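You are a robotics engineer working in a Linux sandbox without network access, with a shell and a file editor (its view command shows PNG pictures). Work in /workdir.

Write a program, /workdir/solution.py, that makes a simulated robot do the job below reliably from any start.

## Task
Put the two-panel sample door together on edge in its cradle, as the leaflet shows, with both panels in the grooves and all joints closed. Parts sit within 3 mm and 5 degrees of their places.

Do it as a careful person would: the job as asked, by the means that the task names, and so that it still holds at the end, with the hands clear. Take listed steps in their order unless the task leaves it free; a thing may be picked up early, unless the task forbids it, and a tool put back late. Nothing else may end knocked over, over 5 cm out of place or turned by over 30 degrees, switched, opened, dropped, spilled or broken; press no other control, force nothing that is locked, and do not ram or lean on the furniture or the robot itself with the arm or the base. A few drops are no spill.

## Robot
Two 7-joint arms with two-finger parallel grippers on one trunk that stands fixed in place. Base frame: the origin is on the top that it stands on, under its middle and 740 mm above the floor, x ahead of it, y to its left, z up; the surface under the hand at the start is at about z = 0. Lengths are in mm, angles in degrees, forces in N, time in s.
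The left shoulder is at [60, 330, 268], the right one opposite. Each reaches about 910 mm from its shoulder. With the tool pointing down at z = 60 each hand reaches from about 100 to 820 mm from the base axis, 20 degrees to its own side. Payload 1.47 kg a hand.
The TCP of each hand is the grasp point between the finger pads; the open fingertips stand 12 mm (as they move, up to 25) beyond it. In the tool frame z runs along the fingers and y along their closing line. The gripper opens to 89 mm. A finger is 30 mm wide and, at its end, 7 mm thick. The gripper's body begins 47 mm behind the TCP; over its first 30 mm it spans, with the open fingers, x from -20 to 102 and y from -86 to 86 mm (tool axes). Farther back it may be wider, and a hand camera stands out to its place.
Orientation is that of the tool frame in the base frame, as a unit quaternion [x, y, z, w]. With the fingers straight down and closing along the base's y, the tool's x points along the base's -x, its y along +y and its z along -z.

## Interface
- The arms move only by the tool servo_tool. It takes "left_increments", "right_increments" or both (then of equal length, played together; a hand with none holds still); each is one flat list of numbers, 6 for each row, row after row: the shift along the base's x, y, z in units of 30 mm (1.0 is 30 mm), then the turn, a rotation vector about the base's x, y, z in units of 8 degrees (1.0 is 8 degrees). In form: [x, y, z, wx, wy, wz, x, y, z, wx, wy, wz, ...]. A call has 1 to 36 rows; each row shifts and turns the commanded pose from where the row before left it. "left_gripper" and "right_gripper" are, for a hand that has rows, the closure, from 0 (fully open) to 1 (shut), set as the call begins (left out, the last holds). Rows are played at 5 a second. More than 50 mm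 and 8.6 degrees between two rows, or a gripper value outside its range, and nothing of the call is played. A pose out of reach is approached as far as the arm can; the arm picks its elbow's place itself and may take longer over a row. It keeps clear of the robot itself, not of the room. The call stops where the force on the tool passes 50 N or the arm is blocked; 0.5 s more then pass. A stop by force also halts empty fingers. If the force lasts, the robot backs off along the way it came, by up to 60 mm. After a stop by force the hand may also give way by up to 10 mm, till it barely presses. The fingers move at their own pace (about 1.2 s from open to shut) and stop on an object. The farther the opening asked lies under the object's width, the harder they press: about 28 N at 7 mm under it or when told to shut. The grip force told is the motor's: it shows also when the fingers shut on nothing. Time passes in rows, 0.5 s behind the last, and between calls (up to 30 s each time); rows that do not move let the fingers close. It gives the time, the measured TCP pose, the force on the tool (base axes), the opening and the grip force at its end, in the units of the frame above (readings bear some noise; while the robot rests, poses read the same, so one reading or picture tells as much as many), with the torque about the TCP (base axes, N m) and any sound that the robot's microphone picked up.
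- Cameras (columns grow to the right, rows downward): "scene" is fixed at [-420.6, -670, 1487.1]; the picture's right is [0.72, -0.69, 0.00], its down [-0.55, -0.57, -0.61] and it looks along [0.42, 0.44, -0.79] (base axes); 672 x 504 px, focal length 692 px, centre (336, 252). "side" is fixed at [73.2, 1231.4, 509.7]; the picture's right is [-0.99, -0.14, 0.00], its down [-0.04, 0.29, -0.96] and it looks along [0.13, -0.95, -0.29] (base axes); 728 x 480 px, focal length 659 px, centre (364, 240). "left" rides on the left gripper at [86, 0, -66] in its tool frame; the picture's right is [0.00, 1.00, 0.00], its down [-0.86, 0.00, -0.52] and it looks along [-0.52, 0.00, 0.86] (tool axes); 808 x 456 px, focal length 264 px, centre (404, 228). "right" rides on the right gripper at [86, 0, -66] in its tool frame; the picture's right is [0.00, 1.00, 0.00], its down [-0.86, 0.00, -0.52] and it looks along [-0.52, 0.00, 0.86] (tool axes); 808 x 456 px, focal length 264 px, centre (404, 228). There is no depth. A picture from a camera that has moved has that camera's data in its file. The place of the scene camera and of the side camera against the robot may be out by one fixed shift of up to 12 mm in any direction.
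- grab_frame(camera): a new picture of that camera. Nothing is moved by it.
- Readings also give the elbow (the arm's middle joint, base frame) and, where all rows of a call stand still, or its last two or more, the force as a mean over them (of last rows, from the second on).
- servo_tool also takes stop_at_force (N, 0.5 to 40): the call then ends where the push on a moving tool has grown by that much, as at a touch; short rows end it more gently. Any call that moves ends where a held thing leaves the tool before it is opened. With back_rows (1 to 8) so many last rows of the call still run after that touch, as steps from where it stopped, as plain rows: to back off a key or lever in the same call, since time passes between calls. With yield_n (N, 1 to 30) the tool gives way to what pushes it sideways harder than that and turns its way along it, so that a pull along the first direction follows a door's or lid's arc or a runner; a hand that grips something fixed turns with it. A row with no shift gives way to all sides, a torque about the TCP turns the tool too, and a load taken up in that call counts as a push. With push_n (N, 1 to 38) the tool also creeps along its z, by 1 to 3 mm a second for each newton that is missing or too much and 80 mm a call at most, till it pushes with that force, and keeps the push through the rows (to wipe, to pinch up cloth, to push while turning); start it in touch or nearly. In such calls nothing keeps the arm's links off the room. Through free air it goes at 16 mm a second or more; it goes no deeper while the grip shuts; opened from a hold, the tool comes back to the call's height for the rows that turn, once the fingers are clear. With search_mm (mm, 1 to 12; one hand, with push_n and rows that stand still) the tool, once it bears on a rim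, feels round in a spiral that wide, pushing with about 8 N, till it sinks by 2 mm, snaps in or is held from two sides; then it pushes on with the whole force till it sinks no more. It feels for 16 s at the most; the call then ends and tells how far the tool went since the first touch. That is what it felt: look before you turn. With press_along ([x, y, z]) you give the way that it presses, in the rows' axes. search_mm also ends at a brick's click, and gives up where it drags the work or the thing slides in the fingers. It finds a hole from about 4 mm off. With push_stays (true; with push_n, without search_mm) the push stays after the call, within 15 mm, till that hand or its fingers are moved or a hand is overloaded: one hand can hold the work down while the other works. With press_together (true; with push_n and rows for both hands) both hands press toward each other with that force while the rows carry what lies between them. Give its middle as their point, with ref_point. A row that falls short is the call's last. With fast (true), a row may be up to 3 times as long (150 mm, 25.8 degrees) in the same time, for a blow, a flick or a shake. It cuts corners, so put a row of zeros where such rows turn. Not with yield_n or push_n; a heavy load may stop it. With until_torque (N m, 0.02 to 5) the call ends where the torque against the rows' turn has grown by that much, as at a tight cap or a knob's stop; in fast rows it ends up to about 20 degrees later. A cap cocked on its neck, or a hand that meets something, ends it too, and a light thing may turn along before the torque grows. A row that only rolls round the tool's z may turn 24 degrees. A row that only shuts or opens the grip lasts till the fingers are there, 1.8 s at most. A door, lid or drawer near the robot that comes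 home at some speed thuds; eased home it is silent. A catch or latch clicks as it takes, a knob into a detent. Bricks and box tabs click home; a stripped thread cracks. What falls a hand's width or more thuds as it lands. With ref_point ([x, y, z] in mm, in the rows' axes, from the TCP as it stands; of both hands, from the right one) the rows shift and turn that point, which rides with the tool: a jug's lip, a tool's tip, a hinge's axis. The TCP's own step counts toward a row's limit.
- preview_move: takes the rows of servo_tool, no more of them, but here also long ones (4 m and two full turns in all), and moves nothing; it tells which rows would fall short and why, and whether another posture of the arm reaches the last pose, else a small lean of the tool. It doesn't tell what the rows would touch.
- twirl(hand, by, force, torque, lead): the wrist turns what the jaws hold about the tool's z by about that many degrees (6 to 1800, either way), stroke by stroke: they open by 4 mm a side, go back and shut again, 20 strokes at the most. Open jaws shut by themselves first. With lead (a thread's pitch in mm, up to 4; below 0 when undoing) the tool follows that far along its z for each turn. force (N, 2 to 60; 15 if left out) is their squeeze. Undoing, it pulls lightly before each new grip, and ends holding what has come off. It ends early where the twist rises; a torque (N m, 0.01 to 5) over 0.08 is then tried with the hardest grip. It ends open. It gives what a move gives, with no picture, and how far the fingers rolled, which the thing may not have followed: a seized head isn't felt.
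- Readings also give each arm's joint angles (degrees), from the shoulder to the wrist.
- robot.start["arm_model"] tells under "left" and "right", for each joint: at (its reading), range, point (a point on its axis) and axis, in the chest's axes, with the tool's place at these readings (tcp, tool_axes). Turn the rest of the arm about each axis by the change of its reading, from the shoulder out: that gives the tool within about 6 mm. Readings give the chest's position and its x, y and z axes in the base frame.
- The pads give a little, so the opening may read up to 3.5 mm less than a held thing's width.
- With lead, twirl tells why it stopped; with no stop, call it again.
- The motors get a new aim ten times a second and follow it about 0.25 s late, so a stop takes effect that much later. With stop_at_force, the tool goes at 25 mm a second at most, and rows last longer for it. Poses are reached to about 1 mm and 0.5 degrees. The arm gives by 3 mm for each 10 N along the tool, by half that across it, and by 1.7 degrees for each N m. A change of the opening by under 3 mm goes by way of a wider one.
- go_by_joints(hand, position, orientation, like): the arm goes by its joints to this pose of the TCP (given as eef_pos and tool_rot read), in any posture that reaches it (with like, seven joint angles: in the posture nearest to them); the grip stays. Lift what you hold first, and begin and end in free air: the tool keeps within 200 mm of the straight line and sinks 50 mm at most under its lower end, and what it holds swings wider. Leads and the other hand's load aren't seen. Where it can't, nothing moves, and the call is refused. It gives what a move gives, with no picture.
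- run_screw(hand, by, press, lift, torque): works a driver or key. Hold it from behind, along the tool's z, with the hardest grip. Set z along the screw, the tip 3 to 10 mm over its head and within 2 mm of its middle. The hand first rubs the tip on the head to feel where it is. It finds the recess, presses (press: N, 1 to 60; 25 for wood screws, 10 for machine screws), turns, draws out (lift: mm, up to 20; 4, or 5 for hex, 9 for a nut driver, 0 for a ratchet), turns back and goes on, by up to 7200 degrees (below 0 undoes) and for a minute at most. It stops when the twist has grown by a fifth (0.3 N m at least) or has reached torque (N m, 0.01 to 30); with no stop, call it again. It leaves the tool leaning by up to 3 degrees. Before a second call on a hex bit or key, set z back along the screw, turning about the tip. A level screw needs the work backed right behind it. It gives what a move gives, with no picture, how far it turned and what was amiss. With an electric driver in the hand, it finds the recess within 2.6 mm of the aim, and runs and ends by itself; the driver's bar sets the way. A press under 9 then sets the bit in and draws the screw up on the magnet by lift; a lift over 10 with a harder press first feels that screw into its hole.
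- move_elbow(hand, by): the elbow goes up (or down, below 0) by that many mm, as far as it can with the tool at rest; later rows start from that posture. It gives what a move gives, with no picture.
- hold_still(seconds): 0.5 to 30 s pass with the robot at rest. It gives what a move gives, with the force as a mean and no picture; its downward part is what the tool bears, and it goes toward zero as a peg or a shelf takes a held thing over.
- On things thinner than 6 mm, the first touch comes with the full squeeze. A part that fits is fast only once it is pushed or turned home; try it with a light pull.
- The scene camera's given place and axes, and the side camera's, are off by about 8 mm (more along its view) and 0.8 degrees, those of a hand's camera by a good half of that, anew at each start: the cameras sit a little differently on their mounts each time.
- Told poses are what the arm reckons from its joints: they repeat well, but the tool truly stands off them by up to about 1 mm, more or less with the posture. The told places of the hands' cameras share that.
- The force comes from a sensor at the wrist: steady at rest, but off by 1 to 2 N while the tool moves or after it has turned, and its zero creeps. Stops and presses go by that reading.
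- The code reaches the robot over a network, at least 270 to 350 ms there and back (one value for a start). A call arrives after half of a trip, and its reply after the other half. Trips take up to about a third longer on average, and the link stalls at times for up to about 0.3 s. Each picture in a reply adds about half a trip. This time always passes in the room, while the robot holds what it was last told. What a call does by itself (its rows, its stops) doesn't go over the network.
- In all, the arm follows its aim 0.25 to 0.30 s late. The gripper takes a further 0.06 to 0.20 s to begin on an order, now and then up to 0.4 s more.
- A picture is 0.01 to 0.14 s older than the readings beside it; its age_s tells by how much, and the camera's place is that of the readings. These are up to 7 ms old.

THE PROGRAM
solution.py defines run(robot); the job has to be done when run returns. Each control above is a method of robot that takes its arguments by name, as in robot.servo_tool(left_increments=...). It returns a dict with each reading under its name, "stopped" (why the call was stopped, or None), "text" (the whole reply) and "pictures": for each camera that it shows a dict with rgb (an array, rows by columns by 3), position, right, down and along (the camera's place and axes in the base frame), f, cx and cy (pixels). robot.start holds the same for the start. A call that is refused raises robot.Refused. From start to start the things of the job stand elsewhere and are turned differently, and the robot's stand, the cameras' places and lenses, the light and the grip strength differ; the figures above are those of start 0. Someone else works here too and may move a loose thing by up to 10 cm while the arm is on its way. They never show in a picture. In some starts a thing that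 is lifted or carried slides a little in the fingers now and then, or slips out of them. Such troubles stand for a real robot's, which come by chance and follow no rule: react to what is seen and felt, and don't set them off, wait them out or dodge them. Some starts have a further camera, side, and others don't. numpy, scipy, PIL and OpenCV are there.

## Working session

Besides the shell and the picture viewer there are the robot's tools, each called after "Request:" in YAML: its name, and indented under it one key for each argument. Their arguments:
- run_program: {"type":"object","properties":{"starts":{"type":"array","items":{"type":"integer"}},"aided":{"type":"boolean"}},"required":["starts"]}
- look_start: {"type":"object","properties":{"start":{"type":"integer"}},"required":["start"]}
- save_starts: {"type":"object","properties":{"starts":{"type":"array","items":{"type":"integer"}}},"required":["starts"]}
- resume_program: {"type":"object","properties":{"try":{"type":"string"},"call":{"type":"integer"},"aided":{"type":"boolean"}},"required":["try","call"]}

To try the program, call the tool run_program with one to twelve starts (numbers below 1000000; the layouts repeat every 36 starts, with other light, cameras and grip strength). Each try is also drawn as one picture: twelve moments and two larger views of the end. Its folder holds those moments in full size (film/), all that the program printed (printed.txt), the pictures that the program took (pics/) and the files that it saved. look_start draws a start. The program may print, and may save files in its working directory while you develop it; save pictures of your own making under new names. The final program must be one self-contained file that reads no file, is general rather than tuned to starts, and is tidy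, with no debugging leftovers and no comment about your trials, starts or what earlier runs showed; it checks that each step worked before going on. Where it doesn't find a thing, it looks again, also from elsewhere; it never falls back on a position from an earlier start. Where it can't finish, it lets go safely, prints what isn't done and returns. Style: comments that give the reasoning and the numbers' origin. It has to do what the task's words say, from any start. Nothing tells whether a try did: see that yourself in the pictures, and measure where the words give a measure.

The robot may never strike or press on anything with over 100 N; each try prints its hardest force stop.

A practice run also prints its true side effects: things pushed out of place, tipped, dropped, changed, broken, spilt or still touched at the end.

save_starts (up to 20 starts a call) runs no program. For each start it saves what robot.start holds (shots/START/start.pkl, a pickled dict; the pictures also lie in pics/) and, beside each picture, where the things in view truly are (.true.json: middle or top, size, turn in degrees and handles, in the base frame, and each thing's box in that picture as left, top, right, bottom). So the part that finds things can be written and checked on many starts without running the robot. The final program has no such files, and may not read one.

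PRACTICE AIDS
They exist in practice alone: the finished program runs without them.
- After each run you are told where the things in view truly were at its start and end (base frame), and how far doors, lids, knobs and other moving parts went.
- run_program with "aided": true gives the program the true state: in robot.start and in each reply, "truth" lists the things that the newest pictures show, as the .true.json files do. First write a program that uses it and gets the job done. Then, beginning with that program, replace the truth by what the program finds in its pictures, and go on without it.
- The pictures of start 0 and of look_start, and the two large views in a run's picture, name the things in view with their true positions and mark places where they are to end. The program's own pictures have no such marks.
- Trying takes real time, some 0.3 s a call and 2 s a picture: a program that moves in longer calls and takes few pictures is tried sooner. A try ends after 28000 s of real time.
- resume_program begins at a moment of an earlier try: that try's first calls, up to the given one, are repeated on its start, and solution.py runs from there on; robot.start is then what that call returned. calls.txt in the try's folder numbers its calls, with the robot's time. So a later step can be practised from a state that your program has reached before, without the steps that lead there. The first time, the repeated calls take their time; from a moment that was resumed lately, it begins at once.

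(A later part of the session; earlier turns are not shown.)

```bash
cd /workdir && cat src/1_geometry.py src/3_arm.py
```

```text
"""Put the two-panel sample door together in its cradle."""
import itertools
from collections import namedtuple
from functools import cache, cached_property

import cv2
import numpy as np
from scipy.optimize import least_squares
from scipy.spatial import ConvexHull
from scipy.spatial.transform import Rotation


# ----------------------------------------------------------------------------------------------
# Geometry. Lengths are in mm and angles in degrees; a pose is a 4 x 4 matrix.
# ----------------------------------------------------------------------------------------------

EX, EY, EZ = np.eye(3)


def turn(axis, degrees):
    """Rotation matrix about a unit axis; a stack of them for an array of angles."""
    k = np.array([[0, -axis[2], axis[1]], [axis[2], 0, -axis[0]], [-axis[1], axis[0], 0]])
    angle = np.radians(np.asarray(degrees, float))[..., None, None]
    return np.eye(3) + np.sin(angle) * k + (1 - np.cos(angle)) * (k @ k)


def pose(place=(0, 0, 0), axes=np.eye(3)):
    place, axes = np.asarray(place, float), np.asarray(axes, float)
    result = np.zeros(np.broadcast_shapes(place.shape[:-1], axes.shape[:-2]) + (4, 4))
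    result[..., :3, :3], result[..., :3, 3], result[..., 3, 3] = axes, place, 1
    return result


def inverse(frame):
    return np.linalg.inv(frame)


def carry(frame, points):
    """Points (n, 3) given in a frame, or in each of a stack of frames, in the outer frame."""
    return points @ np.swapaxes(frame[..., :3, :3], -1, -2) + frame[..., None, :3, 3]


def shifted(frame, by):
    return pose(by) @ frame


def nudge(six):
    """The pose for a shift and a rotation vector."""
    six = np.asarray(six, float)
    return pose(six[..., :3], Rotation.from_rotvec(six[..., 3:], degrees=True).as_matrix())


def difference(start, end):
    """Shift and rotation vector, in the outer frame's axes, that lead from one pose to another."""
    spin = Rotation.from_matrix(end[:3, :3] @ start[:3, :3].T).as_rotvec(degrees=True)
    return np.r_[end[:3, 3] - start[:3, 3], spin]


def length(vectors):
    return np.sqrt((np.asarray(vectors) ** 2).sum(-1))


def unit(vectors):
    return vectors / (length(vectors)[..., None] + 1e-12)


def apart(start, end):
    """Distance and angle between two poses."""
    six = difference(start, end)
    return length(six[:3]), length(six[3:])


def wrap(degrees):
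    return (degrees + 180) % 360 - 180


def both(half):
    return -half, half


def grid(xs, ys, zs):
    """All combinations of the coordinates: for three pairs, the corners of a box."""
    return np.array(list(itertools.product(xs, ys, zs)), float)


def bearing(azimuth, elevation):
    return turn(EZ, azimuth) @ turn(EY, -elevation) @ EX


class Shape:
    """A union of convex solids, each given by its corners, with points strung along its edges.

    boxes: corner sets whose bounds stand for the shape in collision checks.
    half_turns: the axes about which a half turn leaves the shape as it was.
    """

    def __init__(self, solids, boxes=None, half_turns=(), spacing=4):
        self.corners = np.concatenate(solids)
        self.low, self.high = self.corners.min(0), self.corners.max(0)
        self.bounds = np.c_[np.r_[np.eye(3), -np.eye(3)], np.r_[-self.high, self.low]]
        self.boxes = [(box.min(0), box.max(0)) for box in boxes or solids]
        self.twins = [pose()] + [pose(axes=turn(axis, 180)) for axis in half_turns]
        self.faces = [np.unique(ConvexHull(s).equations.round(5), axis=0) for s in solids]
        self.edges = []
        for solid, faces in zip(solids, self.faces):
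            lies_on = np.abs(solid @ faces[:, :3].T + faces[:, 3]) < 0.02
            for i, j in itertools.combinations(range(len(solid)), 2):
                if (lies_on[i] & lies_on[j]).sum() >= 2 and length(solid[j] - solid[i]) > 5:
                    self.edges.append(solid[[i, j]])
        samples = [self._sample_edge(*edge, spacing) for edge in self.edges]
        self.points, self.tangents, self.outward = map(np.concatenate, zip(*samples))

    def _sample_edge(self, a, b, spacing):
        """Points of a solid's edge at which the whole shape has an edge too.

        A small ring round the point tells: on a flat face half of it lies in the air.
        """
        count, tangent = max(1, round(length(b - a) / spacing)), unit(b - a)
        points = a + np.outer((np.arange(count) + 0.5) / count, b - a)
        ring = turn(tangent, np.arange(0, 360, 10)) @ unit(np.cross(tangent, (0.3, 0.5, 0.8)))
        in_air = ~self.holds(points[:, None] + 0.1 * ring)
        keep = in_air.any(1) & (np.abs(in_air.sum(1) - 18) > 2)
        return points[keep], np.tile(tangent, (keep.sum(), 1)), unit(in_air @ ring)[keep]

    @cached_property
    def ridges(self):
        """The long outer edges, once for each direction that a half turn doesn't repeat."""
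        hull, kept = np.unique(ConvexHull(self.corners).equations.round(5), axis=0), []
        for edge in self.edges + [edge[::-1] for edge in self.edges]:
            outer = (np.abs(edge @ hull[:, :3].T + hull[:, 3]) < 0.02).all(0).sum() >= 2
            if outer and length(edge[1] - edge[0]) > 100 and not any(
                    length(carry(twin, edge) - old).max() < 5 for twin in self.twins for old in kept):
                kept.append(edge)
        return kept

    @cached_property
    def sketch(self):
        """For quick tries: 70 of the edge points, their tangents, and a table of which of them
        show from each of 9 x 9 x 9 directions."""
        index = np.linspace(0, len(self.points) - 1, 70).astype(int)
        lifted = (self.points + 0.2 * self.outward)[index]
        eyes = 5000 * unit(grid(*[range(-4, 5)] * 3))
        shows = np.array([~self.hides(eye, lifted) for eye in eyes])
        return self.points[index], self.tangents[index], shows

    def holds(self, points, margin=1e-3):
        return np.any([(points @ f[:, :3].T + f[:, 3] < margin).all(-1) for f in self.faces], 0)

    def hides(self, eye, points):
        """Which lines of sight from the eye to the points pass through the shape."""
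        def cuts(faces, ends):
            rate = faces[:, :3] @ (ends - eye).T + 1e-12
            share = -(faces[:, :3] @ eye + faces[:, 3])[:, None] / rate
            enters = np.where(rate < 0, share, 0).max(0, initial=0)
            return enters < np.where(rate > 0, share, 1).min(0, initial=1)

        hidden = cuts(self.bounds, points)
        if hidden.any():
            hidden[hidden] = np.any([cuts(faces, points[hidden]) for faces in self.faces], 0)
        return hidden


# ----------------------------------------------------------------------------------------------
# The kit. All sizes were measured in close pictures of it, to about 0.2 mm. In each part's own
# frame x runs through the door's thickness, y along the stiles and z along the rails.
# ----------------------------------------------------------------------------------------------

HALF_THICK, HALF_WIDE = 9.5, 22.5       # stiles and rails are cut from 19 x 45 stock
HALF_GROOVE, GROOVE_DEPTH = 3.65, 8.0
STILE_END, RAIL_PITCH = 170.0, 147.5    # from the stile's middle to its end and outer mortises
SHOULDER, TENON_TIP = 65.0, 86.0        # from the rail's middle
HALF_PANEL = np.array([3.0, 58.0, 72.0])
CRADLE_FLOOR, CHEEK_TOP = 12.0, 36.0


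def make_cradle():
    """A board with two pairs of cheeks and two end stops, each with a 3 x 6 lead-in."""
    solids = [grid(both(37.5), both(195), (0, CRADLE_FLOOR))]
    cheek = np.r_[grid([9.9], (85, 145), (CRADLE_FLOOR, 30)), grid([12.9], (85, 145), [CHEEK_TOP]),
                  grid([30], (85, 145), (CRADLE_FLOOR, CHEEK_TOP))]
    stop = np.r_[grid(both(22), [170.5], (CRADLE_FLOOR, 28)), grid(both(22), [173.5], [34]),
                 grid(both(22), [190], (CRADLE_FLOOR, 34))]
    for end in both(1):
        solids += [cheek * (-1, end, 1), cheek * (1, end, 1), stop * (1, end, 1)]
    return Shape(solids, half_turns=[EZ], spacing=6)


def make_slotted_block():
    cuts = (-90, -63.7), (-56.3, -3.7), (3.7, 56.3), (63.7, 90)
    solids = [grid(both(90), side, (0, 26)) for side in ((-35, -15), (15, 35))]
    solids += [grid(xs, both(15), (0, 26)) for xs in cuts]
    return Shape(solids, [np.concatenate(solids)], [EZ], spacing=6)


def make_rack():
    solids = [grid(xs, both(70), (6, 26)) for xs in ((-58, -35.8), both(28.2), (35.8, 58))]
    solids.append(grid(both(58), both(70), (0, 6)))
    return Shape(solids, half_turns=[EZ], spacing=6)


def make_stile():
    """The groove opens toward +z; it holds three mortises, 30 long and 24 deep."""
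    last, groove, wide = RAIL_PITCH + 15, both(HALF_GROOVE), both(HALF_WIDE)
    solids = [grid(groove, both(last), (-HALF_WIDE, HALF_WIDE - 24))]
    for side in both(1):
        solids += [grid((HALF_GROOVE, HALF_THICK), both(STILE_END), wide) * (side, 1, 1),
                   grid(groove, (last, STILE_END), wide) * (1, side, 1),
                   grid(groove, (15, last - 30), (HALF_WIDE - 24, HALF_WIDE - GROOVE_DEPTH))
                   * (1, side, 1)]
    return Shape(solids, [np.concatenate(solids)], [EZ])


def make_rail(grooved_sides, half_turns):
    """grooved_sides: the signs of y at which the rail's edge has a groove."""
    long = both(SHOULDER)
    core = [side * (HALF_WIDE - GROOVE_DEPTH * (side in grooved_sides)) for side in both(1)]
    face = grid((HALF_GROOVE, HALF_THICK), both(HALF_WIDE), long)
    body = [face, face * (-1, 1, 1), grid(both(HALF_GROOVE), core, long)]
    tenon = np.r_[grid(both(3.3), both(14.6), (SHOULDER, TENON_TIP - 4)),
                  grid(both(1.6), both(12.5), [TENON_TIP])]
    tenons = [tenon, tenon * (1, 1, -1)]
    return Shape(body + tenons, [np.concatenate(body)] + tenons, half_turns, spacing=3)


def make_panel():
    """A board whose upper and lower edges are eased from 6 to 3.6 over their last 4."""
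    thick, wide, tall = HALF_PANEL
    solid = np.r_[grid(both(thick), both(wide), both(tall - 4)),
                  grid(both(1.8), both(wide), both(tall))]
    return Shape([solid], half_turns=[EX, EY, EZ])


CRADLE, BLOCK, RACK = make_cradle(), make_slotted_block(), make_rack()
STILE, PANEL = make_stile(), make_panel()
RAIL = make_rail((), [EX, EY, EZ])      # any rail, as long as its grooves haven't been seen
END_RAIL, TWIN_RAIL = make_rail((1,), [EY]), make_rail((-1, 1), [EX, EY, EZ])
RAILS = RAIL, END_RAIL, TWIN_RAIL
# The leaflet is an A3 board that leans back by 30 degrees; its frame lies at its lower edge.
# A flight of boxes covers the board, and one more the prop behind its middle.
LEAFLET = Shape([carry(pose(4 * EZ, turn(EY, 30)), grid((0, 0.5), both(210), (0, 300)))],
                [grid((19 * i - 6, 19 * i + 26), both(212), (33 * i - 5, 33 * i + 36))
                 for i in range(8)] + [grid((110, 195), both(190), (0, 170))], spacing=10)
FIXTURES = CRADLE, BLOCK, RACK, LEAFLET


class Body:
    """A thing on the table and the pose at which it was last seen."""

    def __init__(self, shape, where):
        self.shape, self.pose = shape, where
        self.grooves = np.zeros(2)      # rails: evidence of a groove at -y and at +y
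        self.looks = 0

    @property
    def place(self):
        return self.pose[:3, 3]

    def points(self):
        return carry(self.pose, self.shape.points)
# ----------------------------------------------------------------------------------------------
# The arms: kinematics, clearances and paths. The robot keeps clear of itself but not of the
# room, so every move is first checked here, with the arm as balls and the room as boxes.
# ----------------------------------------------------------------------------------------------

# Shoulder to elbow, elbow to wrist and wrist to TCP with all joints at zero (from arm_model).
UPPER_ARM, FOREARM, HAND = np.array([[52.5, 0, 293], [-77.5, 0, 342.5], [-76, 0, 246.8]])
FULL_OPENING = 89.0


def fingertip(opening):
    """How far the tips stand beyond the TCP: they swing on 55 mm links, from 12 up to 25."""
    return np.sqrt(55 ** 2 - (opening / 2 - 9.5) ** 2) - 30


def finger_balls(opening):
    """Rows of x, y, z and radius in the tool frame: 30 x 38 x 7 pads, their backs and links."""
    tip, inner = fingertip(opening), opening / 2
    link = np.array([0, np.interp(opening, (0, 45, 89), (44, 65, 78)),
                     np.interp(opening, (0, 45, 89), (-41, -50, -65)), 11])
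    knuckle = np.array([0, inner + 13, tip - 45, 13])
    balls = [(x, inner + 3.5, tip - z, 3.5) for x in np.linspace(-11.5, 11.5, 5)
             for z in np.linspace(3.5, 34.5, 6) if abs(x) > 11 or z < 10]
    balls += [(x, inner + y, tip, 0) for x in both(15) for y in (0, 6)]
    balls += [(0, inner + 7.5, tip - z, 7.5) for z in (18, 25, 32)]
    balls = np.array(balls + [knuckle, (knuckle + link) / 2, link])
    return np.r_[balls, balls * (1, -1, 1, 1)]


# The gripper's body, the box on its back, the camera on its strut and the wrist, as measured
# in pictures of one hand taken by the other.
PALM_BALLS = np.array(
    [(x, y, -56, 10) for x in both(11) for y in (-43, -22, 0, 22, 43)]
    + [(0, y, -72, 25) for y in (-30, 0, 30)] + [(0, y, -100, 34) for y in both(22)]
    + [(0, y, -132, 40) for y in both(13)] + [(0, 0, -z, 43) for z in (165, 200, 235, 268)]
    + [(-42, y, z, 18) for y in both(8) for z in (-89, -106)]
    + [(94, 0, -79, 26), (60, 0, -103, 15), (0, 46, -163, 14)], float)


def hand_balls(opening):
    return np.r_[finger_balls(opening), PALM_BALLS]


def part_balls(shape, where=pose()):
    """Balls that fill a part, for the checks while it is carried."""
    radius = max(shape.high[0], 8)
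    spans = [np.linspace(*both(half - radius), int(half / 12) + 2) for half in shape.high[1:]]
    centres = carry(where, grid([0], *spans))
    return np.c_[centres, np.full(len(centres), radius + 2)]


def moved(frames, balls):
    centres = carry(frames, balls[:, :3])
    return np.concatenate([centres, np.broadcast_to(balls[:, 3:], centres.shape[:-1] + (1,))], -1)


def ball_gap(balls, others):
    """Least gap between two sets of balls; either may be a stack of sets."""
    a, b = balls[..., :3], others[..., :3]
    square = (a * a).sum(-1)[..., None] + (b * b).sum(-1)[..., None, :]
    distance = np.sqrt(np.abs(square - 2 * a @ np.swapaxes(b, -1, -2)))
    return (distance - balls[..., 3:] - others[..., None, :, 3]).min((-1, -2))


# The mast between the arms: its foot, the plate on it and the pole that leans back.
MAST_BALLS = np.array([(-10, 0, 20, 56), (-10, 0, 70, 48), (50, 0, 108, 38), (-85, 0, 108, 55)]
                      + [(15 - z / 4, 0, z, 38) for z in range(100, 950, 50)], float)


class Room:
    """The table top and a list of boxes, each as (pose, low corner, high corner)."""

    def __init__(self, boxes):
        self.boxes = [(inverse(where @ pose((low + high) / 2)), (high - low) / 2)
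                      for where, low, high in boxes]

    def gap(self, balls, enough=60, table=True):
        """Least gap of a set of balls, or of each set in a stack, told up to `enough`."""
        centres, radii = balls[..., :3].reshape(-1, 3), balls[..., 3].ravel()
        gaps = np.minimum(centres[:, 2] - radii + (0 if table else np.inf), enough)
        middle, size = (centres.max(0) + centres.min(0)) / 2, np.ptp(centres, axis=0) / 2
        for to_box, half in self.boxes:
            clear = np.abs(carry(to_box, middle[None])[0]) - half - np.abs(to_box[:3, :3]) @ size
            if clear.max() > enough + radii.max():
                continue
            beyond = np.abs(to_box[:3, :3] @ centres.T + to_box[:3, 3:]) - half[:, None]
            most = beyond.max(0)
            near = np.flatnonzero(most - radii < gaps)
            distance = length(np.maximum(beyond[:, near].T, 0)) + np.minimum(most[near], 0)
            gaps[near] = np.minimum(gaps[near], distance - radii[near])
        return gaps.reshape(balls.shape[:-1]).min(-1)


class Arm:
    """Kinematics of one arm. Joint angles are as the robot reads them, singly or in stacks."""

    def __init__(self, model, chest):
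        self.shoulder = np.add(chest, model["point"][0])
        self.limits = np.array(model["range"], float)
        # The rolling joints of the left arm count the other way round.
        self.signs = np.where(np.arange(7) % 2, 1, np.sign(model["axis"][0][2]))
        self.column = np.array([(*self.shoulder[:2], z, 66 if z == 0 else 52)
                                for z in range(0, 300, 40)], float)

    def _links(self, joints):
        """Each link's axes, and the places of elbow, wrist and TCP."""
        joints, links = joints * self.signs, [np.eye(3)]
        for i in range(7):
            links.append(links[-1] @ turn(EY if i % 2 else EZ, joints[..., i]))
        elbow = self.shoulder + links[3] @ UPPER_ARM
        wrist = elbow + links[4] @ FOREARM
        return links, elbow, wrist, wrist + links[6] @ HAND

    def tool(self, joints):
        links, _, _, tcp = self._links(joints)
        return pose(tcp, links[7] * (-1, -1, 1))

    def balls(self, joints):
        """Balls round the upper arm, and round the rest. The housings bulge sideways."""
        links, elbow, wrist, _ = self._links(joints)
        upper = [(0, y, z, 56) for y in both(68) for z in (0, 60, 120)] + [(0, 0, 200, 62)]
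        fore = [(x, y, z, 54) for y in both(52) for x, z in ((0, 0), (-70, 50))]
        fore += [(-77.5, 0, z, 54) for z in (120, 175, 230, 285)]
        hinge = [(0, y, 0, 46) for y in both(42)]
        return (moved(pose(self.shoulder, links[2]), np.array(upper, float)),
                np.concatenate([moved(pose(elbow, links[4]), np.array(fore, float)),
                                moved(pose(wrist, links[5]), np.array(hinge, float))], -2))

    def jacobian(self, joints):
        """The tool's shift (mm) and turn (degrees) for one degree of each joint."""
        links, elbow, wrist, tcp = self._links(joints)
        pivots = [self.shoulder] * 3 + [elbow, wrist, wrist, tcp]
        axes = np.stack([links[i][..., :, 1 if i % 2 == 0 else 2] for i in range(1, 8)], -2)
        levers = np.stack([tcp - pivot for pivot in pivots], -2)
        columns = np.concatenate([np.radians(np.cross(axes, levers)), axes], -1)
        return np.swapaxes(columns, -1, -2) * self.signs

    def slack(self, joints):
        """Degrees to the nearest end of a joint's range; the elbow is straight at 23."""
        slack = np.minimum(joints - self.limits[:, 0], self.limits[:, 1] - joints).min(-1)
        return np.minimum(slack, joints[..., 3] - 35)

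    def postures(self, target):
        """The postures that reach a tool pose, solved in closed form for each 4 degrees of
        the last joint: it fixes the wrist's place, whose distance gives the elbow's angle."""
        q7 = np.arange(-168.0, 169, 4)
        link6 = target[:3, :3] @ turn(EZ, 180 - q7)
        reach = target[:3, 3] - link6 @ HAND - self.shoulder
        upper, fore = length(UPPER_ARM), length(FOREARM)
        bend = (length(reach) ** 2 - upper ** 2 - fore ** 2) / (2 * upper * fore)
        straight = np.arccos(unit(UPPER_ARM) @ unit(FOREARM))
        q4 = np.degrees(np.arccos(bend.clip(-1, 1)) + straight)
        in4, in6 = turn(EY, -q4) @ UPPER_ARM + FOREARM, np.einsum("nij,ni->nj", link6, reach)
        lean = in4[:, 2] / np.hypot(in6[:, 0], in6[:, 2])
        found = []
        for side in both(1):
            q6 = np.degrees(side * np.arccos(lean.clip(-1, 1)) - np.arctan2(in6[:, 0], in6[:, 2]))
            in5 = np.einsum("nij,nj->ni", turn(EY, q6), in6)
            q5 = np.degrees(np.arctan2(in4[:, 1], in4[:, 0]) - np.arctan2(in5[:, 1], in5[:, 0]))
            link3 = link6 @ turn(EY, -q6) @ turn(EZ, -q5) @ turn(EY, -q4)
            q1 = np.degrees(np.arctan2(link3[:, 1, 2], link3[:, 0, 2]))
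            q2 = np.degrees(np.arccos(link3[:, 2, 2].clip(-1, 1)))
            q3 = np.degrees(np.arctan2(link3[:, 2, 1], -link3[:, 2, 0]))
            for shoulder in (np.c_[q1, q2, q3], np.c_[q1 + 180, -q2, q3 + 180]):
                found.append(np.c_[shoulder, q4, q5, q6, q7][np.maximum(abs(bend), abs(lean)) < 1])
        found = wrap(np.concatenate(found)) * self.signs
        return found[self.slack(found) > 5]

    def strain(self, joints):
        """How awkward postures are: near a joint's end, near a singularity, or elbow low."""
        scaled = self.jacobian(joints) / np.array([5, 5, 5, 1, 1, 1])[:, None]
        ease = np.linalg.svd(scaled, compute_uv=False)[..., -1]
        elbow_height = self._links(joints)[1][..., 2]
        return (np.maximum(0, 30 - self.slack(joints)) / 15 + np.maximum(0, 0.3 - ease) * 10
                + np.maximum(0, 480 - elbow_height) / 150 + np.abs(joints[..., 4]) / 200)

    def follow(self, joints, target):
        """The postures on a straight way of the tool, or None if a joint's end is in the way.

        The least joint motion is taken at each step, as the robot's own servo does.
        """
        start = self.tool(joints)
        six, way = difference(start, target), [joints]
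        steps = int(max(length(six[:3]) / 15, length(six[3:]) / 5)) + 1
        for share in np.r_[np.arange(1, steps + 1) / steps, 1]:
            step = nudge(share * six)
            aim = pose(start[:3, 3] + step[:3, 3], step[:3, :3] @ start[:3, :3])
            change = np.linalg.pinv(self.jacobian(joints)) @ difference(self.tool(joints), aim)
            joints = joints + change
            if np.abs(change).max() > 20 or self.slack(joints) < 4:
                return None
            way.append(joints)
        return np.array(way)


class Planner:
    """Clearances and paths of one arm that bears given balls, among given things."""

    def __init__(self, arm, tool_balls, room, robot_balls):
        self.arm, self.tool_balls, self.room, self.robot_balls = arm, tool_balls, room, robot_balls

    def arm_gap(self, joints):
        """Least gap of the links to anything, and of the hand to the robot."""
        upper, fore = self.arm.balls(joints)
        hand = moved(self.arm.tool(joints), self.tool_balls[self.tool_balls[:, 3] > 5])
        outer = np.concatenate([fore, hand], -2)
        return np.min([self.room.gap(fore), ball_gap(hand, upper),
                       ball_gap(outer, np.r_[self.robot_balls, self.arm.column]),
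                       ball_gap(upper, self.robot_balls), self.room.gap(upper) + 20], 0)

    def gap(self, joints):
        hand = moved(self.arm.tool(joints), self.tool_balls)
        return np.minimum(self.arm_gap(joints), self.room.gap(hand))

    def ranked_postures(self, target, near=None, margin=8):
        """Clear postures for a tool pose with their costs, the best first."""
        joints = self.arm.postures(target)
        if len(joints):
            gaps = self.arm_gap(joints)
            joints, gaps = joints[gaps > margin], gaps[gaps > margin]
        if not len(joints):
            return []
        costs = self.arm.strain(joints) + np.maximum(0, 45 - gaps) / 30
        if near is not None:
            costs = costs + length((joints - near) * (1, 1, 1, 1, 0.7, 0.7, 0.4)) / 250
        return [(costs[i], joints[i]) for i in np.argsort(costs)]

    def stroke(self, poses, near=None):
        """Cost and first posture of a clear straight run through tool poses, or None."""
        tried = []
        for cost, joints in self.ranked_postures(poses[-1], near):
            if any(np.abs(joints - other).max() < 15 for other in tried):
                continue
            tried.append(joints)
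            for target in poses[-2::-1]:
                way = self.arm.follow(joints, target)
                if way is None or self.arm_gap(way).min() < 8:
                    break
                joints = way[-1]
            else:
                return cost + self.arm.strain(joints) / 2, joints
            if len(tried) == 4:
                break
        return None

    def path(self, start, goal, random):
        """Postures between which the joints may run evenly, or None (two random trees).

        The path keeps 30 mm clear, except near an end that is itself closer to something.
        """
        ends = np.array([start, goal])
        end_gaps = self.gap(ends)

        def clear(a, b):
            way = np.linspace(a, b, int(np.abs(b - a).max() / 2.5) + 2)
            for some in (way[3::6], way):
                off = np.abs(some[:, None] - ends).max(-1)
                wanted = np.minimum(30, (end_gaps - 2 + 0.4 * off).min(-1))
                if len(some) and (self.gap(some) < wanted).any():
                    return False
            return True

        if clear(start, goal):
            return [start, goal]
        trees = [[start]], [[goal]]
        for attempt in range(600):
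            aim = start + (goal - start) * random.random() + random.normal(0, 15 + attempt / 10, 7)
            own, other = trees[attempt % 2], trees[1 - attempt % 2]
            branch = min(own, key=lambda way: length(way[-1] - aim))
            aim = branch[-1] + (aim - branch[-1]) * min(1, 60 / length(aim - branch[-1]))
            if self.arm.slack(aim) < 10 or not clear(branch[-1], aim):
                continue
            own.append(branch + [aim])
            match = min(other, key=lambda way: length(way[-1] - aim))
            if clear(aim, match[-1]):
                way = (own[-1] + match[::-1])[::-1 if attempt % 2 else 1]
                short = [0]
                while short[-1] < len(way) - 1:
                    at = short[-1]
                    short.append(next(i for i in range(len(way) - 1, at, -1)
                                      if i == at + 1 or clear(way[at], way[i])))
                return [way[i] for i in short]
        return None
```

```bash
cd /workdir && cat src/4_robot.py src/5_bench.py
```

```text
# ----------------------------------------------------------------------------------------------
# The robot: checked moves and aimed pictures.
# ----------------------------------------------------------------------------------------------

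PARKED = np.array([-75.0, -30, 0, 110, 0, 100, 0])      # hand high up, out on the arm's own side
ROW_UNITS = np.array([30, 30, 30, 8, 8, 8])


class Trouble(Exception):
    """A step didn't go as planned. The job goes on from what a new look shows."""


class Hand:
    """One arm with its gripper and camera."""

    def __init__(self, name, bench):
        self.name, self.bench = name, bench
        self.arm = Arm(bench.state["arm_model"][name], bench.state["chest position"])
        self.camera = Camera(bench.state["pictures"][name], self.tool)
        self.aim = self.tool                    # the commanded pose, from which new rows count
        self.held, self.grip = None, None       # a body, and its pose in the tool frame

    def reading(self, what):
        return np.array(self.bench.state[f"{self.name}_{what}"], float)

    @property
    def tool(self):
        axes = Rotation.from_quat(self.reading("tool_rot")).as_matrix()
        return pose(self.reading("eef_pos"), axes)

    @property
    def joints(self):
        return self.reading("joint angles")

    @property
    def opening(self):
        return float(self.reading("opening").clip(0, FULL_OPENING))

    @property
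    def other(self):
        return next(hand for hand in self.bench.hands if hand is not self)

    def tool_balls(self):
        load = [part_balls(self.held.shape, self.grip)] if self.held else []
        return np.concatenate([hand_balls(self.opening)] + load)

    def balls(self, joints):
        """The whole arm in a posture, with what it holds."""
        hand = moved(self.arm.tool(joints), self.tool_balls())
        return np.concatenate([self.arm.column, *self.arm.balls(joints), hand[hand[:, 3] > 5]])

    def planner(self, other_postures=None, without=()):
        """A planner among the things, with the other arm as it stands or in given postures."""
        others = [self.other.balls(joints) for joints in other_postures or [self.other.joints]]
        return Planner(self.arm, self.tool_balls(), self.bench.room(without),
                       np.concatenate([MAST_BALLS, *others]))

    def travel(self, goal):
        """Go by the joints to a posture, round all that is known to be in the way."""
        if np.abs(goal - self.joints).max() < 6 and max(apart(self.aim, self.arm.tool(goal))) < 2:
            return
        path = self.planner().path(self.joints, goal, self.bench.random)
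        if path is None:
            raise Trouble(f"the {self.name} arm finds no clear way")
        here, ahead = path[0], path[1:]
        while ahead:
            # go_by_joints runs the joints evenly only while the tool keeps within 200 mm of the
            # straight line and sinks by less than 50: halve the legs till they are well inside.
            tips = self.arm.tool(np.linspace(here, ahead[0], 15))[:, :3, 3]
            bow = length(tips - np.linspace(tips[0], tips[-1], 15)).max()
            if bow > 110 or tips[[0, -1], 2].min() - tips[:, 2].min() > 25:
                ahead.insert(0, (here + ahead[0]) / 2)
                continue
            here = ahead.pop(0)
            target = self.arm.tool(here)
            stop = self.bench.call(
                "go_by_joints", hand=self.name, like=here.tolist(), position=target[:3, 3].tolist(),
                orientation=Rotation.from_matrix(target[:3, :3]).as_quat().tolist())
            log("    leg", self.name, target[:3, 3].round(), here.round(), "off %.0f" % np.abs(self.joints - here).max(), "of", len(path) - 1, "open", self.opening, stop or "")  # DEV
            self.aim = self.tool if stop else target
            if stop or np.abs(self.joints - here).max() > 45:
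                raise Trouble(f"the {self.name} arm didn't arrive ({stop})")

    def park(self):
        self.travel(PARKED)

    def slide(self, target, step=20, **options):
        """Move the tool straight to a pose, by `step` mm a row; returns why it stopped, if so."""
        six = difference(self.aim, target)
        count = int(max(length(six[:3]) / step, length(six[3:]) / min(step, 6))) + 1
        for done in range(0, count, 36):
            rows = (six / count / ROW_UNITS).tolist() * min(36, count - done)
            stop = self.bench.call("servo_tool", **{f"{self.name}_increments": rows}, **options)
            log("    slide", self.name, six.round(1), "left", difference(self.tool, target).round(1), "F", self.reading("wrist_force"), "open", self.opening, stop or "")  # DEV
            if stop:
                self.aim = self.tool
                return stop
        self.aim = target
        return None

    def open_to(self, opening):
        closure = float(np.clip(1 - opening / FULL_OPENING, 0, 1))
        self.bench.call("servo_tool", **{f"{self.name}_increments": [0] * 6,
                                         f"{self.name}_gripper": closure})
        log("    open_to", opening, "->", self.opening, "grip", self.reading("grip_force"), "F", self.reading("wrist_force"))  # DEV

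    def snap(self):
        self.bench.call("hold_still", seconds=0.5)      # the picture must match the told pose
        picture = self.bench.robot.grab_frame(camera=self.name)["pictures"][self.name]
        covers = [MAST_BALLS[:4]]
        for hand in self.bench.hands:
            covers += [hand.arm.column, hand.arm.balls(hand.joints)[1] - (0, 0, 0, 8),
                       moved(hand.tool, hand_balls(hand.opening))]
        record("view", self.name, picture, np.concatenate(covers), self.bench.state, [(NAMES[b.shape], b.pose) for b in self.bench.bodies])  # DEV
        return View(self.camera, picture, np.concatenate(covers))

    def vantage(self, target, eyes, planner):
        """Cost and posture for the best of some looks at a target, or None.

        eyes: pairs of a cost and a place for the camera.
        """
        best, usable = None, 0
        for wish, eye in sorted(eyes, key=lambda entry: entry[0]):
            if usable == 6 or (best and wish > best[0]):
                break
            sight = np.c_[np.linspace(target + 45 * unit(eye - target), eye, 40), np.zeros(40)]
            if min(planner.room.gap(sight), ball_gap(sight, planner.robot_balls),
                   ball_gap(sight, self.arm.column)) < 2:
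                continue
            found = []
            for roll in range(0, 360, 30):
                tool = self.camera.tool_pose(eye, target, roll)
                if planner.room.gap(moved(tool, planner.tool_balls)) > 28:
                    found += planner.ranked_postures(tool, self.joints, margin=22)[:1]
            usable += bool(found)
            for cost, joints in found:
                if best is None or wish + cost < best[0]:
                    best = wish + cost, joints
        return best
# ----------------------------------------------------------------------------------------------
# The bench: what is known of the things, and the looks that keep it up to date.
# ----------------------------------------------------------------------------------------------

# Camera places (x, y) and the spots they look at, for a first look at all that the arms reach.
OVERVIEW = {
    "left": [(500, 130, 380, 200), (240, 50, 300, 130), (300, 350, 300, 350),
             (530, 450, 390, 450), (430, 740, 360, 640), (170, 660, 260, 620)],
    "right": [(170, -580, 280, -480), (480, -520, 380, -420), (300, -280, 330, -280),
              (530, -180, 390, -150), (220, -50, 330, -50), (380, 150, 380, 150)]}
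OVERVIEW_HEIGHT = 470       # the fingers then pass 70 above the leaflet, the tallest thing
KIT = (STILE, 2), (PANEL, 2), (RAIL, 3)
FAR = 2000


def block(xs, ys, zs):
    """A box along the base's axes, for a Room."""
    return (pose(), *np.array([xs, ys, zs], float).T)


class Bench:
    """The robot and what is known of the things around it."""

    def __init__(self, robot):
        self.robot, self.state = robot, robot.start
        self.random = np.random.default_rng(0)
        self.hands = [Hand("left", self), Hand("right", self)]
        self.bodies, self.cradle, self.overview, self.extent = [], None, [], None
        # Till they have been seen, anything may stand on the table, and a wall right behind it.
        self.fences = [block((200, FAR), both(FAR), (0, 275)),
                       block((680, FAR), both(FAR), (0, FAR))]

    def call(self, control, **arguments):
        """Run one of the robot's controls; returns why it was stopped, or None."""
        try:
            self.state = getattr(self.robot, control)(**arguments)
        except self.robot.Refused as refusal:
            raise Trouble(f"{control} was refused: {refusal}") from None
        watch(self, control)  # DEV
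        return self.state["stopped"]

    def room(self, without=()):
        without = [*without, *(hand.held for hand in self.hands)]
        return Room(self.fences + [(body.pose, *box) for body in self.bodies
                                   if body not in without for box in body.shape.boxes])

    def having(self, *shapes):
        return [body for body in self.bodies if body.shape in shapes]

    def parts(self):
        return self.having(STILE, PANEL, *RAILS)

    def missing(self):
        """The shapes of which not all parts are known, and how many of each are wanting."""
        wanting = [(shape, count - len(self.having(*(RAILS if shape is RAIL else [shape]))))
                   for shape, count in KIT]
        return [(shape, count) for shape, count in wanting if count > 0]

    def look_over(self, jitter=0):
        """Pictures of the whole table. Their rolls differ, which lets the mounts be measured."""
        views = []
        for hand in self.hands:
            hand.other.park()
            used = np.zeros(3)
            for x, y, *spot in OVERVIEW[hand.name]:
                eye = np.r_[self.random.normal((x, y), jitter), OVERVIEW_HEIGHT]
                planner, found = hand.planner(), []
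                for roll in range(0, 360, 30):
                    tool = hand.camera.tool_pose(eye, np.r_[spot, 0], roll)
                    if planner.room.gap(moved(tool, planner.tool_balls)) > 25:
                        found += [(cost + used @ tool[:3, 1] / 2, joints) for cost, joints
                                  in planner.ranked_postures(tool, hand.joints, margin=20)[:1]]
                if found:
                    hand.travel(min(found, key=lambda entry: entry[0])[1])
                    views.append(hand.snap())
                    used += hand.tool[:3, 1]
        return views

    def look(self, target, direction, distance, hands=None, leeway=25):
        """A picture of a target from about a direction, by whichever hand gets there best.

        Returns a list of that one view, or an empty one if there is no such place.
        """
        sides = unit(np.cross(direction, (0.01, 0.02, 1))) @ turn(direction, np.arange(0, 360, 45))
        eyes = [(off / 20 + 2 * (scale - 1), target + scale * distance * turn(side, off) @ direction)
                for scale in (1, 1.25, 1.6) for off in (0, leeway / 2, leeway)
                for side in sides[:8 if off else 1]]
        found = []
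        for hand in hands or self.hands:
            vantage = hand.vantage(target, eyes, hand.planner([PARKED]))
            if vantage:
                must_park = np.abs(hand.other.joints - PARKED).max() > 10
                found.append((vantage[0] + 0.3 * must_park, hand, vantage[1]))
        if not found:
            log("  no look at", target, direction)  # DEV
            return []
        _, hand, joints = min(found, key=lambda entry: entry[0])
        hand.other.park()
        hand.travel(joints)
        return [hand.snap()]

    def look_round(self, target, count, elevation, distance, hands=None):
        first = self.random.uniform(0, 360)
        return [view for i in range(count) for view in
                self.look(target, bearing(first + 360 * i / count, elevation), distance, hands)]

    def lines(self, views):
        """The lines in space at this job's end of the table; another job's things lie beyond."""
        lines = lines_in_space(views)
        return lines[(np.abs(lines - self.cradle.place) < 610).all((1, 2))]

    def survey(self):
        """Find the cradle, measure the cameras' mounts on it, and find all the rest."""
        for hand in self.hands:
            hand.slide(shifted(hand.aim, max(0, 350 - hand.aim[2, 3]) * EZ))
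        views, cameras = self.overview, [hand.camera for hand in self.hands]
        for jitter in (0, 40):
            views += self.look_over(jitter)
            calibrate(views)
            self.bodies = find(views, lines_in_space(views), CRADLE, [])
            if not self.bodies:
                continue
            self.cradle = self.bodies[0]
            if self.cradle.pose[0, 0] < 0:
                self.cradle.pose = self.cradle.pose @ CRADLE.twins[1]
            fit(views, {self.cradle: UPRIGHT}, [], (3, 2, 2, 1.5, 1.5), cameras=cameras)
            lines = self.lines(views)
            for shape in (LEAFLET, BLOCK, RACK):
                self.bodies += find(views, lines, shape, self.bodies)
            if len(self.bodies) == len(FIXTURES):
                break
        if self.cradle is None:
            raise Trouble("the cradle is nowhere to be seen")
        self.find_parts(views, lines)
        self.fence_in()
        # Close pictures pin the mounts down along the view, where the high ones can't.
        close = [view for hand in self.hands[::-1]
                 for view in self.look_round(self.cradle.place, 3, 55, 250, [hand])]
        spreads = {body: UPRIGHT if body.shape in FIXTURES else LOOSE
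                   for body in self.having(CRADLE, STILE, RAIL)}
        fit(views + close, spreads, self.bodies, (4, 3, 2, 2, 1.5, 1.5), cameras=cameras)
        log("surveyed", [c.error for c in cameras], self.extent, *[(NAMES[b.shape], b.place.round(1)) for b in self.bodies])  # DEV

    def fence_in(self):
        """Measure the table's blue top. The wall stands at its far edge."""
        spots = self.cradle.place + grid(range(-500, 600, 10), range(-570, 800, 10), [0])
        blue = 0
        for view in self.overview:
            cells = view.cells(view.project(spots))
            blue = blue + (view.usable[cells] & (view.warmth[cells] < view.camera.table_warmth + 0.04))
        self.extent = np.percentile(spots[blue >= 3, :2], (0.5, 99.5), axis=0)
        self.fences = [block((self.extent[1, 0], FAR), both(FAR), (0, FAR)),
                       block((150, FAR), (-FAR, self.extent[0, 1] - 10), (0, 60)),
                       block((330, FAR), (-FAR, self.extent[0, 1] - 100), (0, 275))]

    def find_parts(self, views, lines):
        """Add the missing parts that the views show."""
        for rack, side in itertools.product(self.having(RACK), both(32)):
            # A panel in a slot of the rack can only lean, and slide along the slot.
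            if len(self.having(PANEL)) < 2:
                panel = find_near(views, PANEL, rack.pose @ pose((side, 0, 78)), self.bodies,
                                  (1.5, 6, 0.1, 0.05, 3, 0.5), pivot=(0, 0, -62))
                self.bodies += [panel] if panel else []
        for shape, count in self.missing():
            self.bodies += find(views, lines, shape, self.bodies, count)

    def search(self, places):
        """Look for the missing parts round some places, and then all over the table."""
        for place in [*places, None, None]:
            if not self.missing():
                return
            views = (self.look_over(40) if place is None
                     else self.look_round(np.r_[place[:2], 20], 5, 62, 400))
            if len(views) > 2:
                self.recheck(views)
                self.find_parts(views, self.lines(views))
            log("searched", place, *[(NAMES[b.shape], b.place.round(1)) for b in self.parts()])  # DEV

    def recheck(self, views, parts=None):
        """Refit the resting parts that the views cover, and forget those that have gone."""
        for part in parts or self.parts():
            covering = [view for view in views if len(view.visible(part, self.bodies)) > 40
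                        and length(view.eye - part.place) < 650]
            if len(covering) < 2:
                continue
            seen = find_near(covering, part.shape, part.pose,
                             [body for body in self.bodies if body is not part], (2, 2, 2, 1, 1, 1))
            log("  recheck", NAMES[part.shape], len(covering), part.place, seen and (difference(part.pose, seen.pose), round(seen.share, 2)))  # DEV
            if seen:
                part.pose = seen.pose
            else:
                self.bodies.remove(part)

    def inspect(self, part, hands=None):
        """Measure a part closely, from both sides."""
        flat = abs(part.pose[2, 0]) > 0.7
        upright = part.shape in RAILS and abs(part.pose[2, 2]) > 0.7
        across = unit(part.pose[:3, 1 if upright or (flat and part.shape in RAILS) else 2 * flat]
                      * (1, 1, 0))
        distance = 230 if part.shape is STILE else 190
        views = [view for side in both(1) for view in
                 self.look(part.place, unit(side * across + EZ), distance, hands)]
        if len(views) < 2:
            views += self.look_round(part.place, 3, 65, distance + 40)
        self.recheck(views, [part])
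        if part not in self.bodies:
            raise Lost(part.place)
        return views

    def tell_rails_apart(self):
        """Look at the rails' sides till it is clear which one has two grooves, and where the
        other two have theirs."""
        rails = self.having(*RAILS)
        for attempt in range(7):
            # The best reading with each rail as the twin, and how close the runner-up comes.
            gains = np.array([rail.grooves.min() for rail in rails] + [0.0] * (len(rails) < 3))
            twin = gains.argmax()
            doubts = [np.ptp(rail.grooves) for i, rail in enumerate(rails) if i != twin]
            unknown = [rail for rail in rails if rail.shape is RAIL]
            if min(np.ptp(np.sort(gains)[-2:]), *doubts) > 0.9 or not unknown:
                break
            rail = min(unknown, key=lambda rail: (rail.looks, np.abs(rail.grooves).min()))
            rail.grooves += groove_signs(self.inspect(rail), rail, self.bodies)
            rail.looks += 1
        log("grooves", *[(r.place.round(), r.grooves) for r in rails])  # DEV
        for i, rail in enumerate(rails):
            if rail.grooves[0] > rail.grooves[1]:
                rail.pose = rail.pose @ pose(axes=turn(EZ, 180))
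            rail.shape, rail.grooves = ((TWIN_RAIL, np.array([9.0, 9])) if i == twin
                                        else (END_RAIL, np.array([-9.0, 9])))


class Lost(Trouble):
    """A part is no longer where it was."""

    def __init__(self, place):
        super().__init__("a part is no longer where it was")
        self.place = place
```

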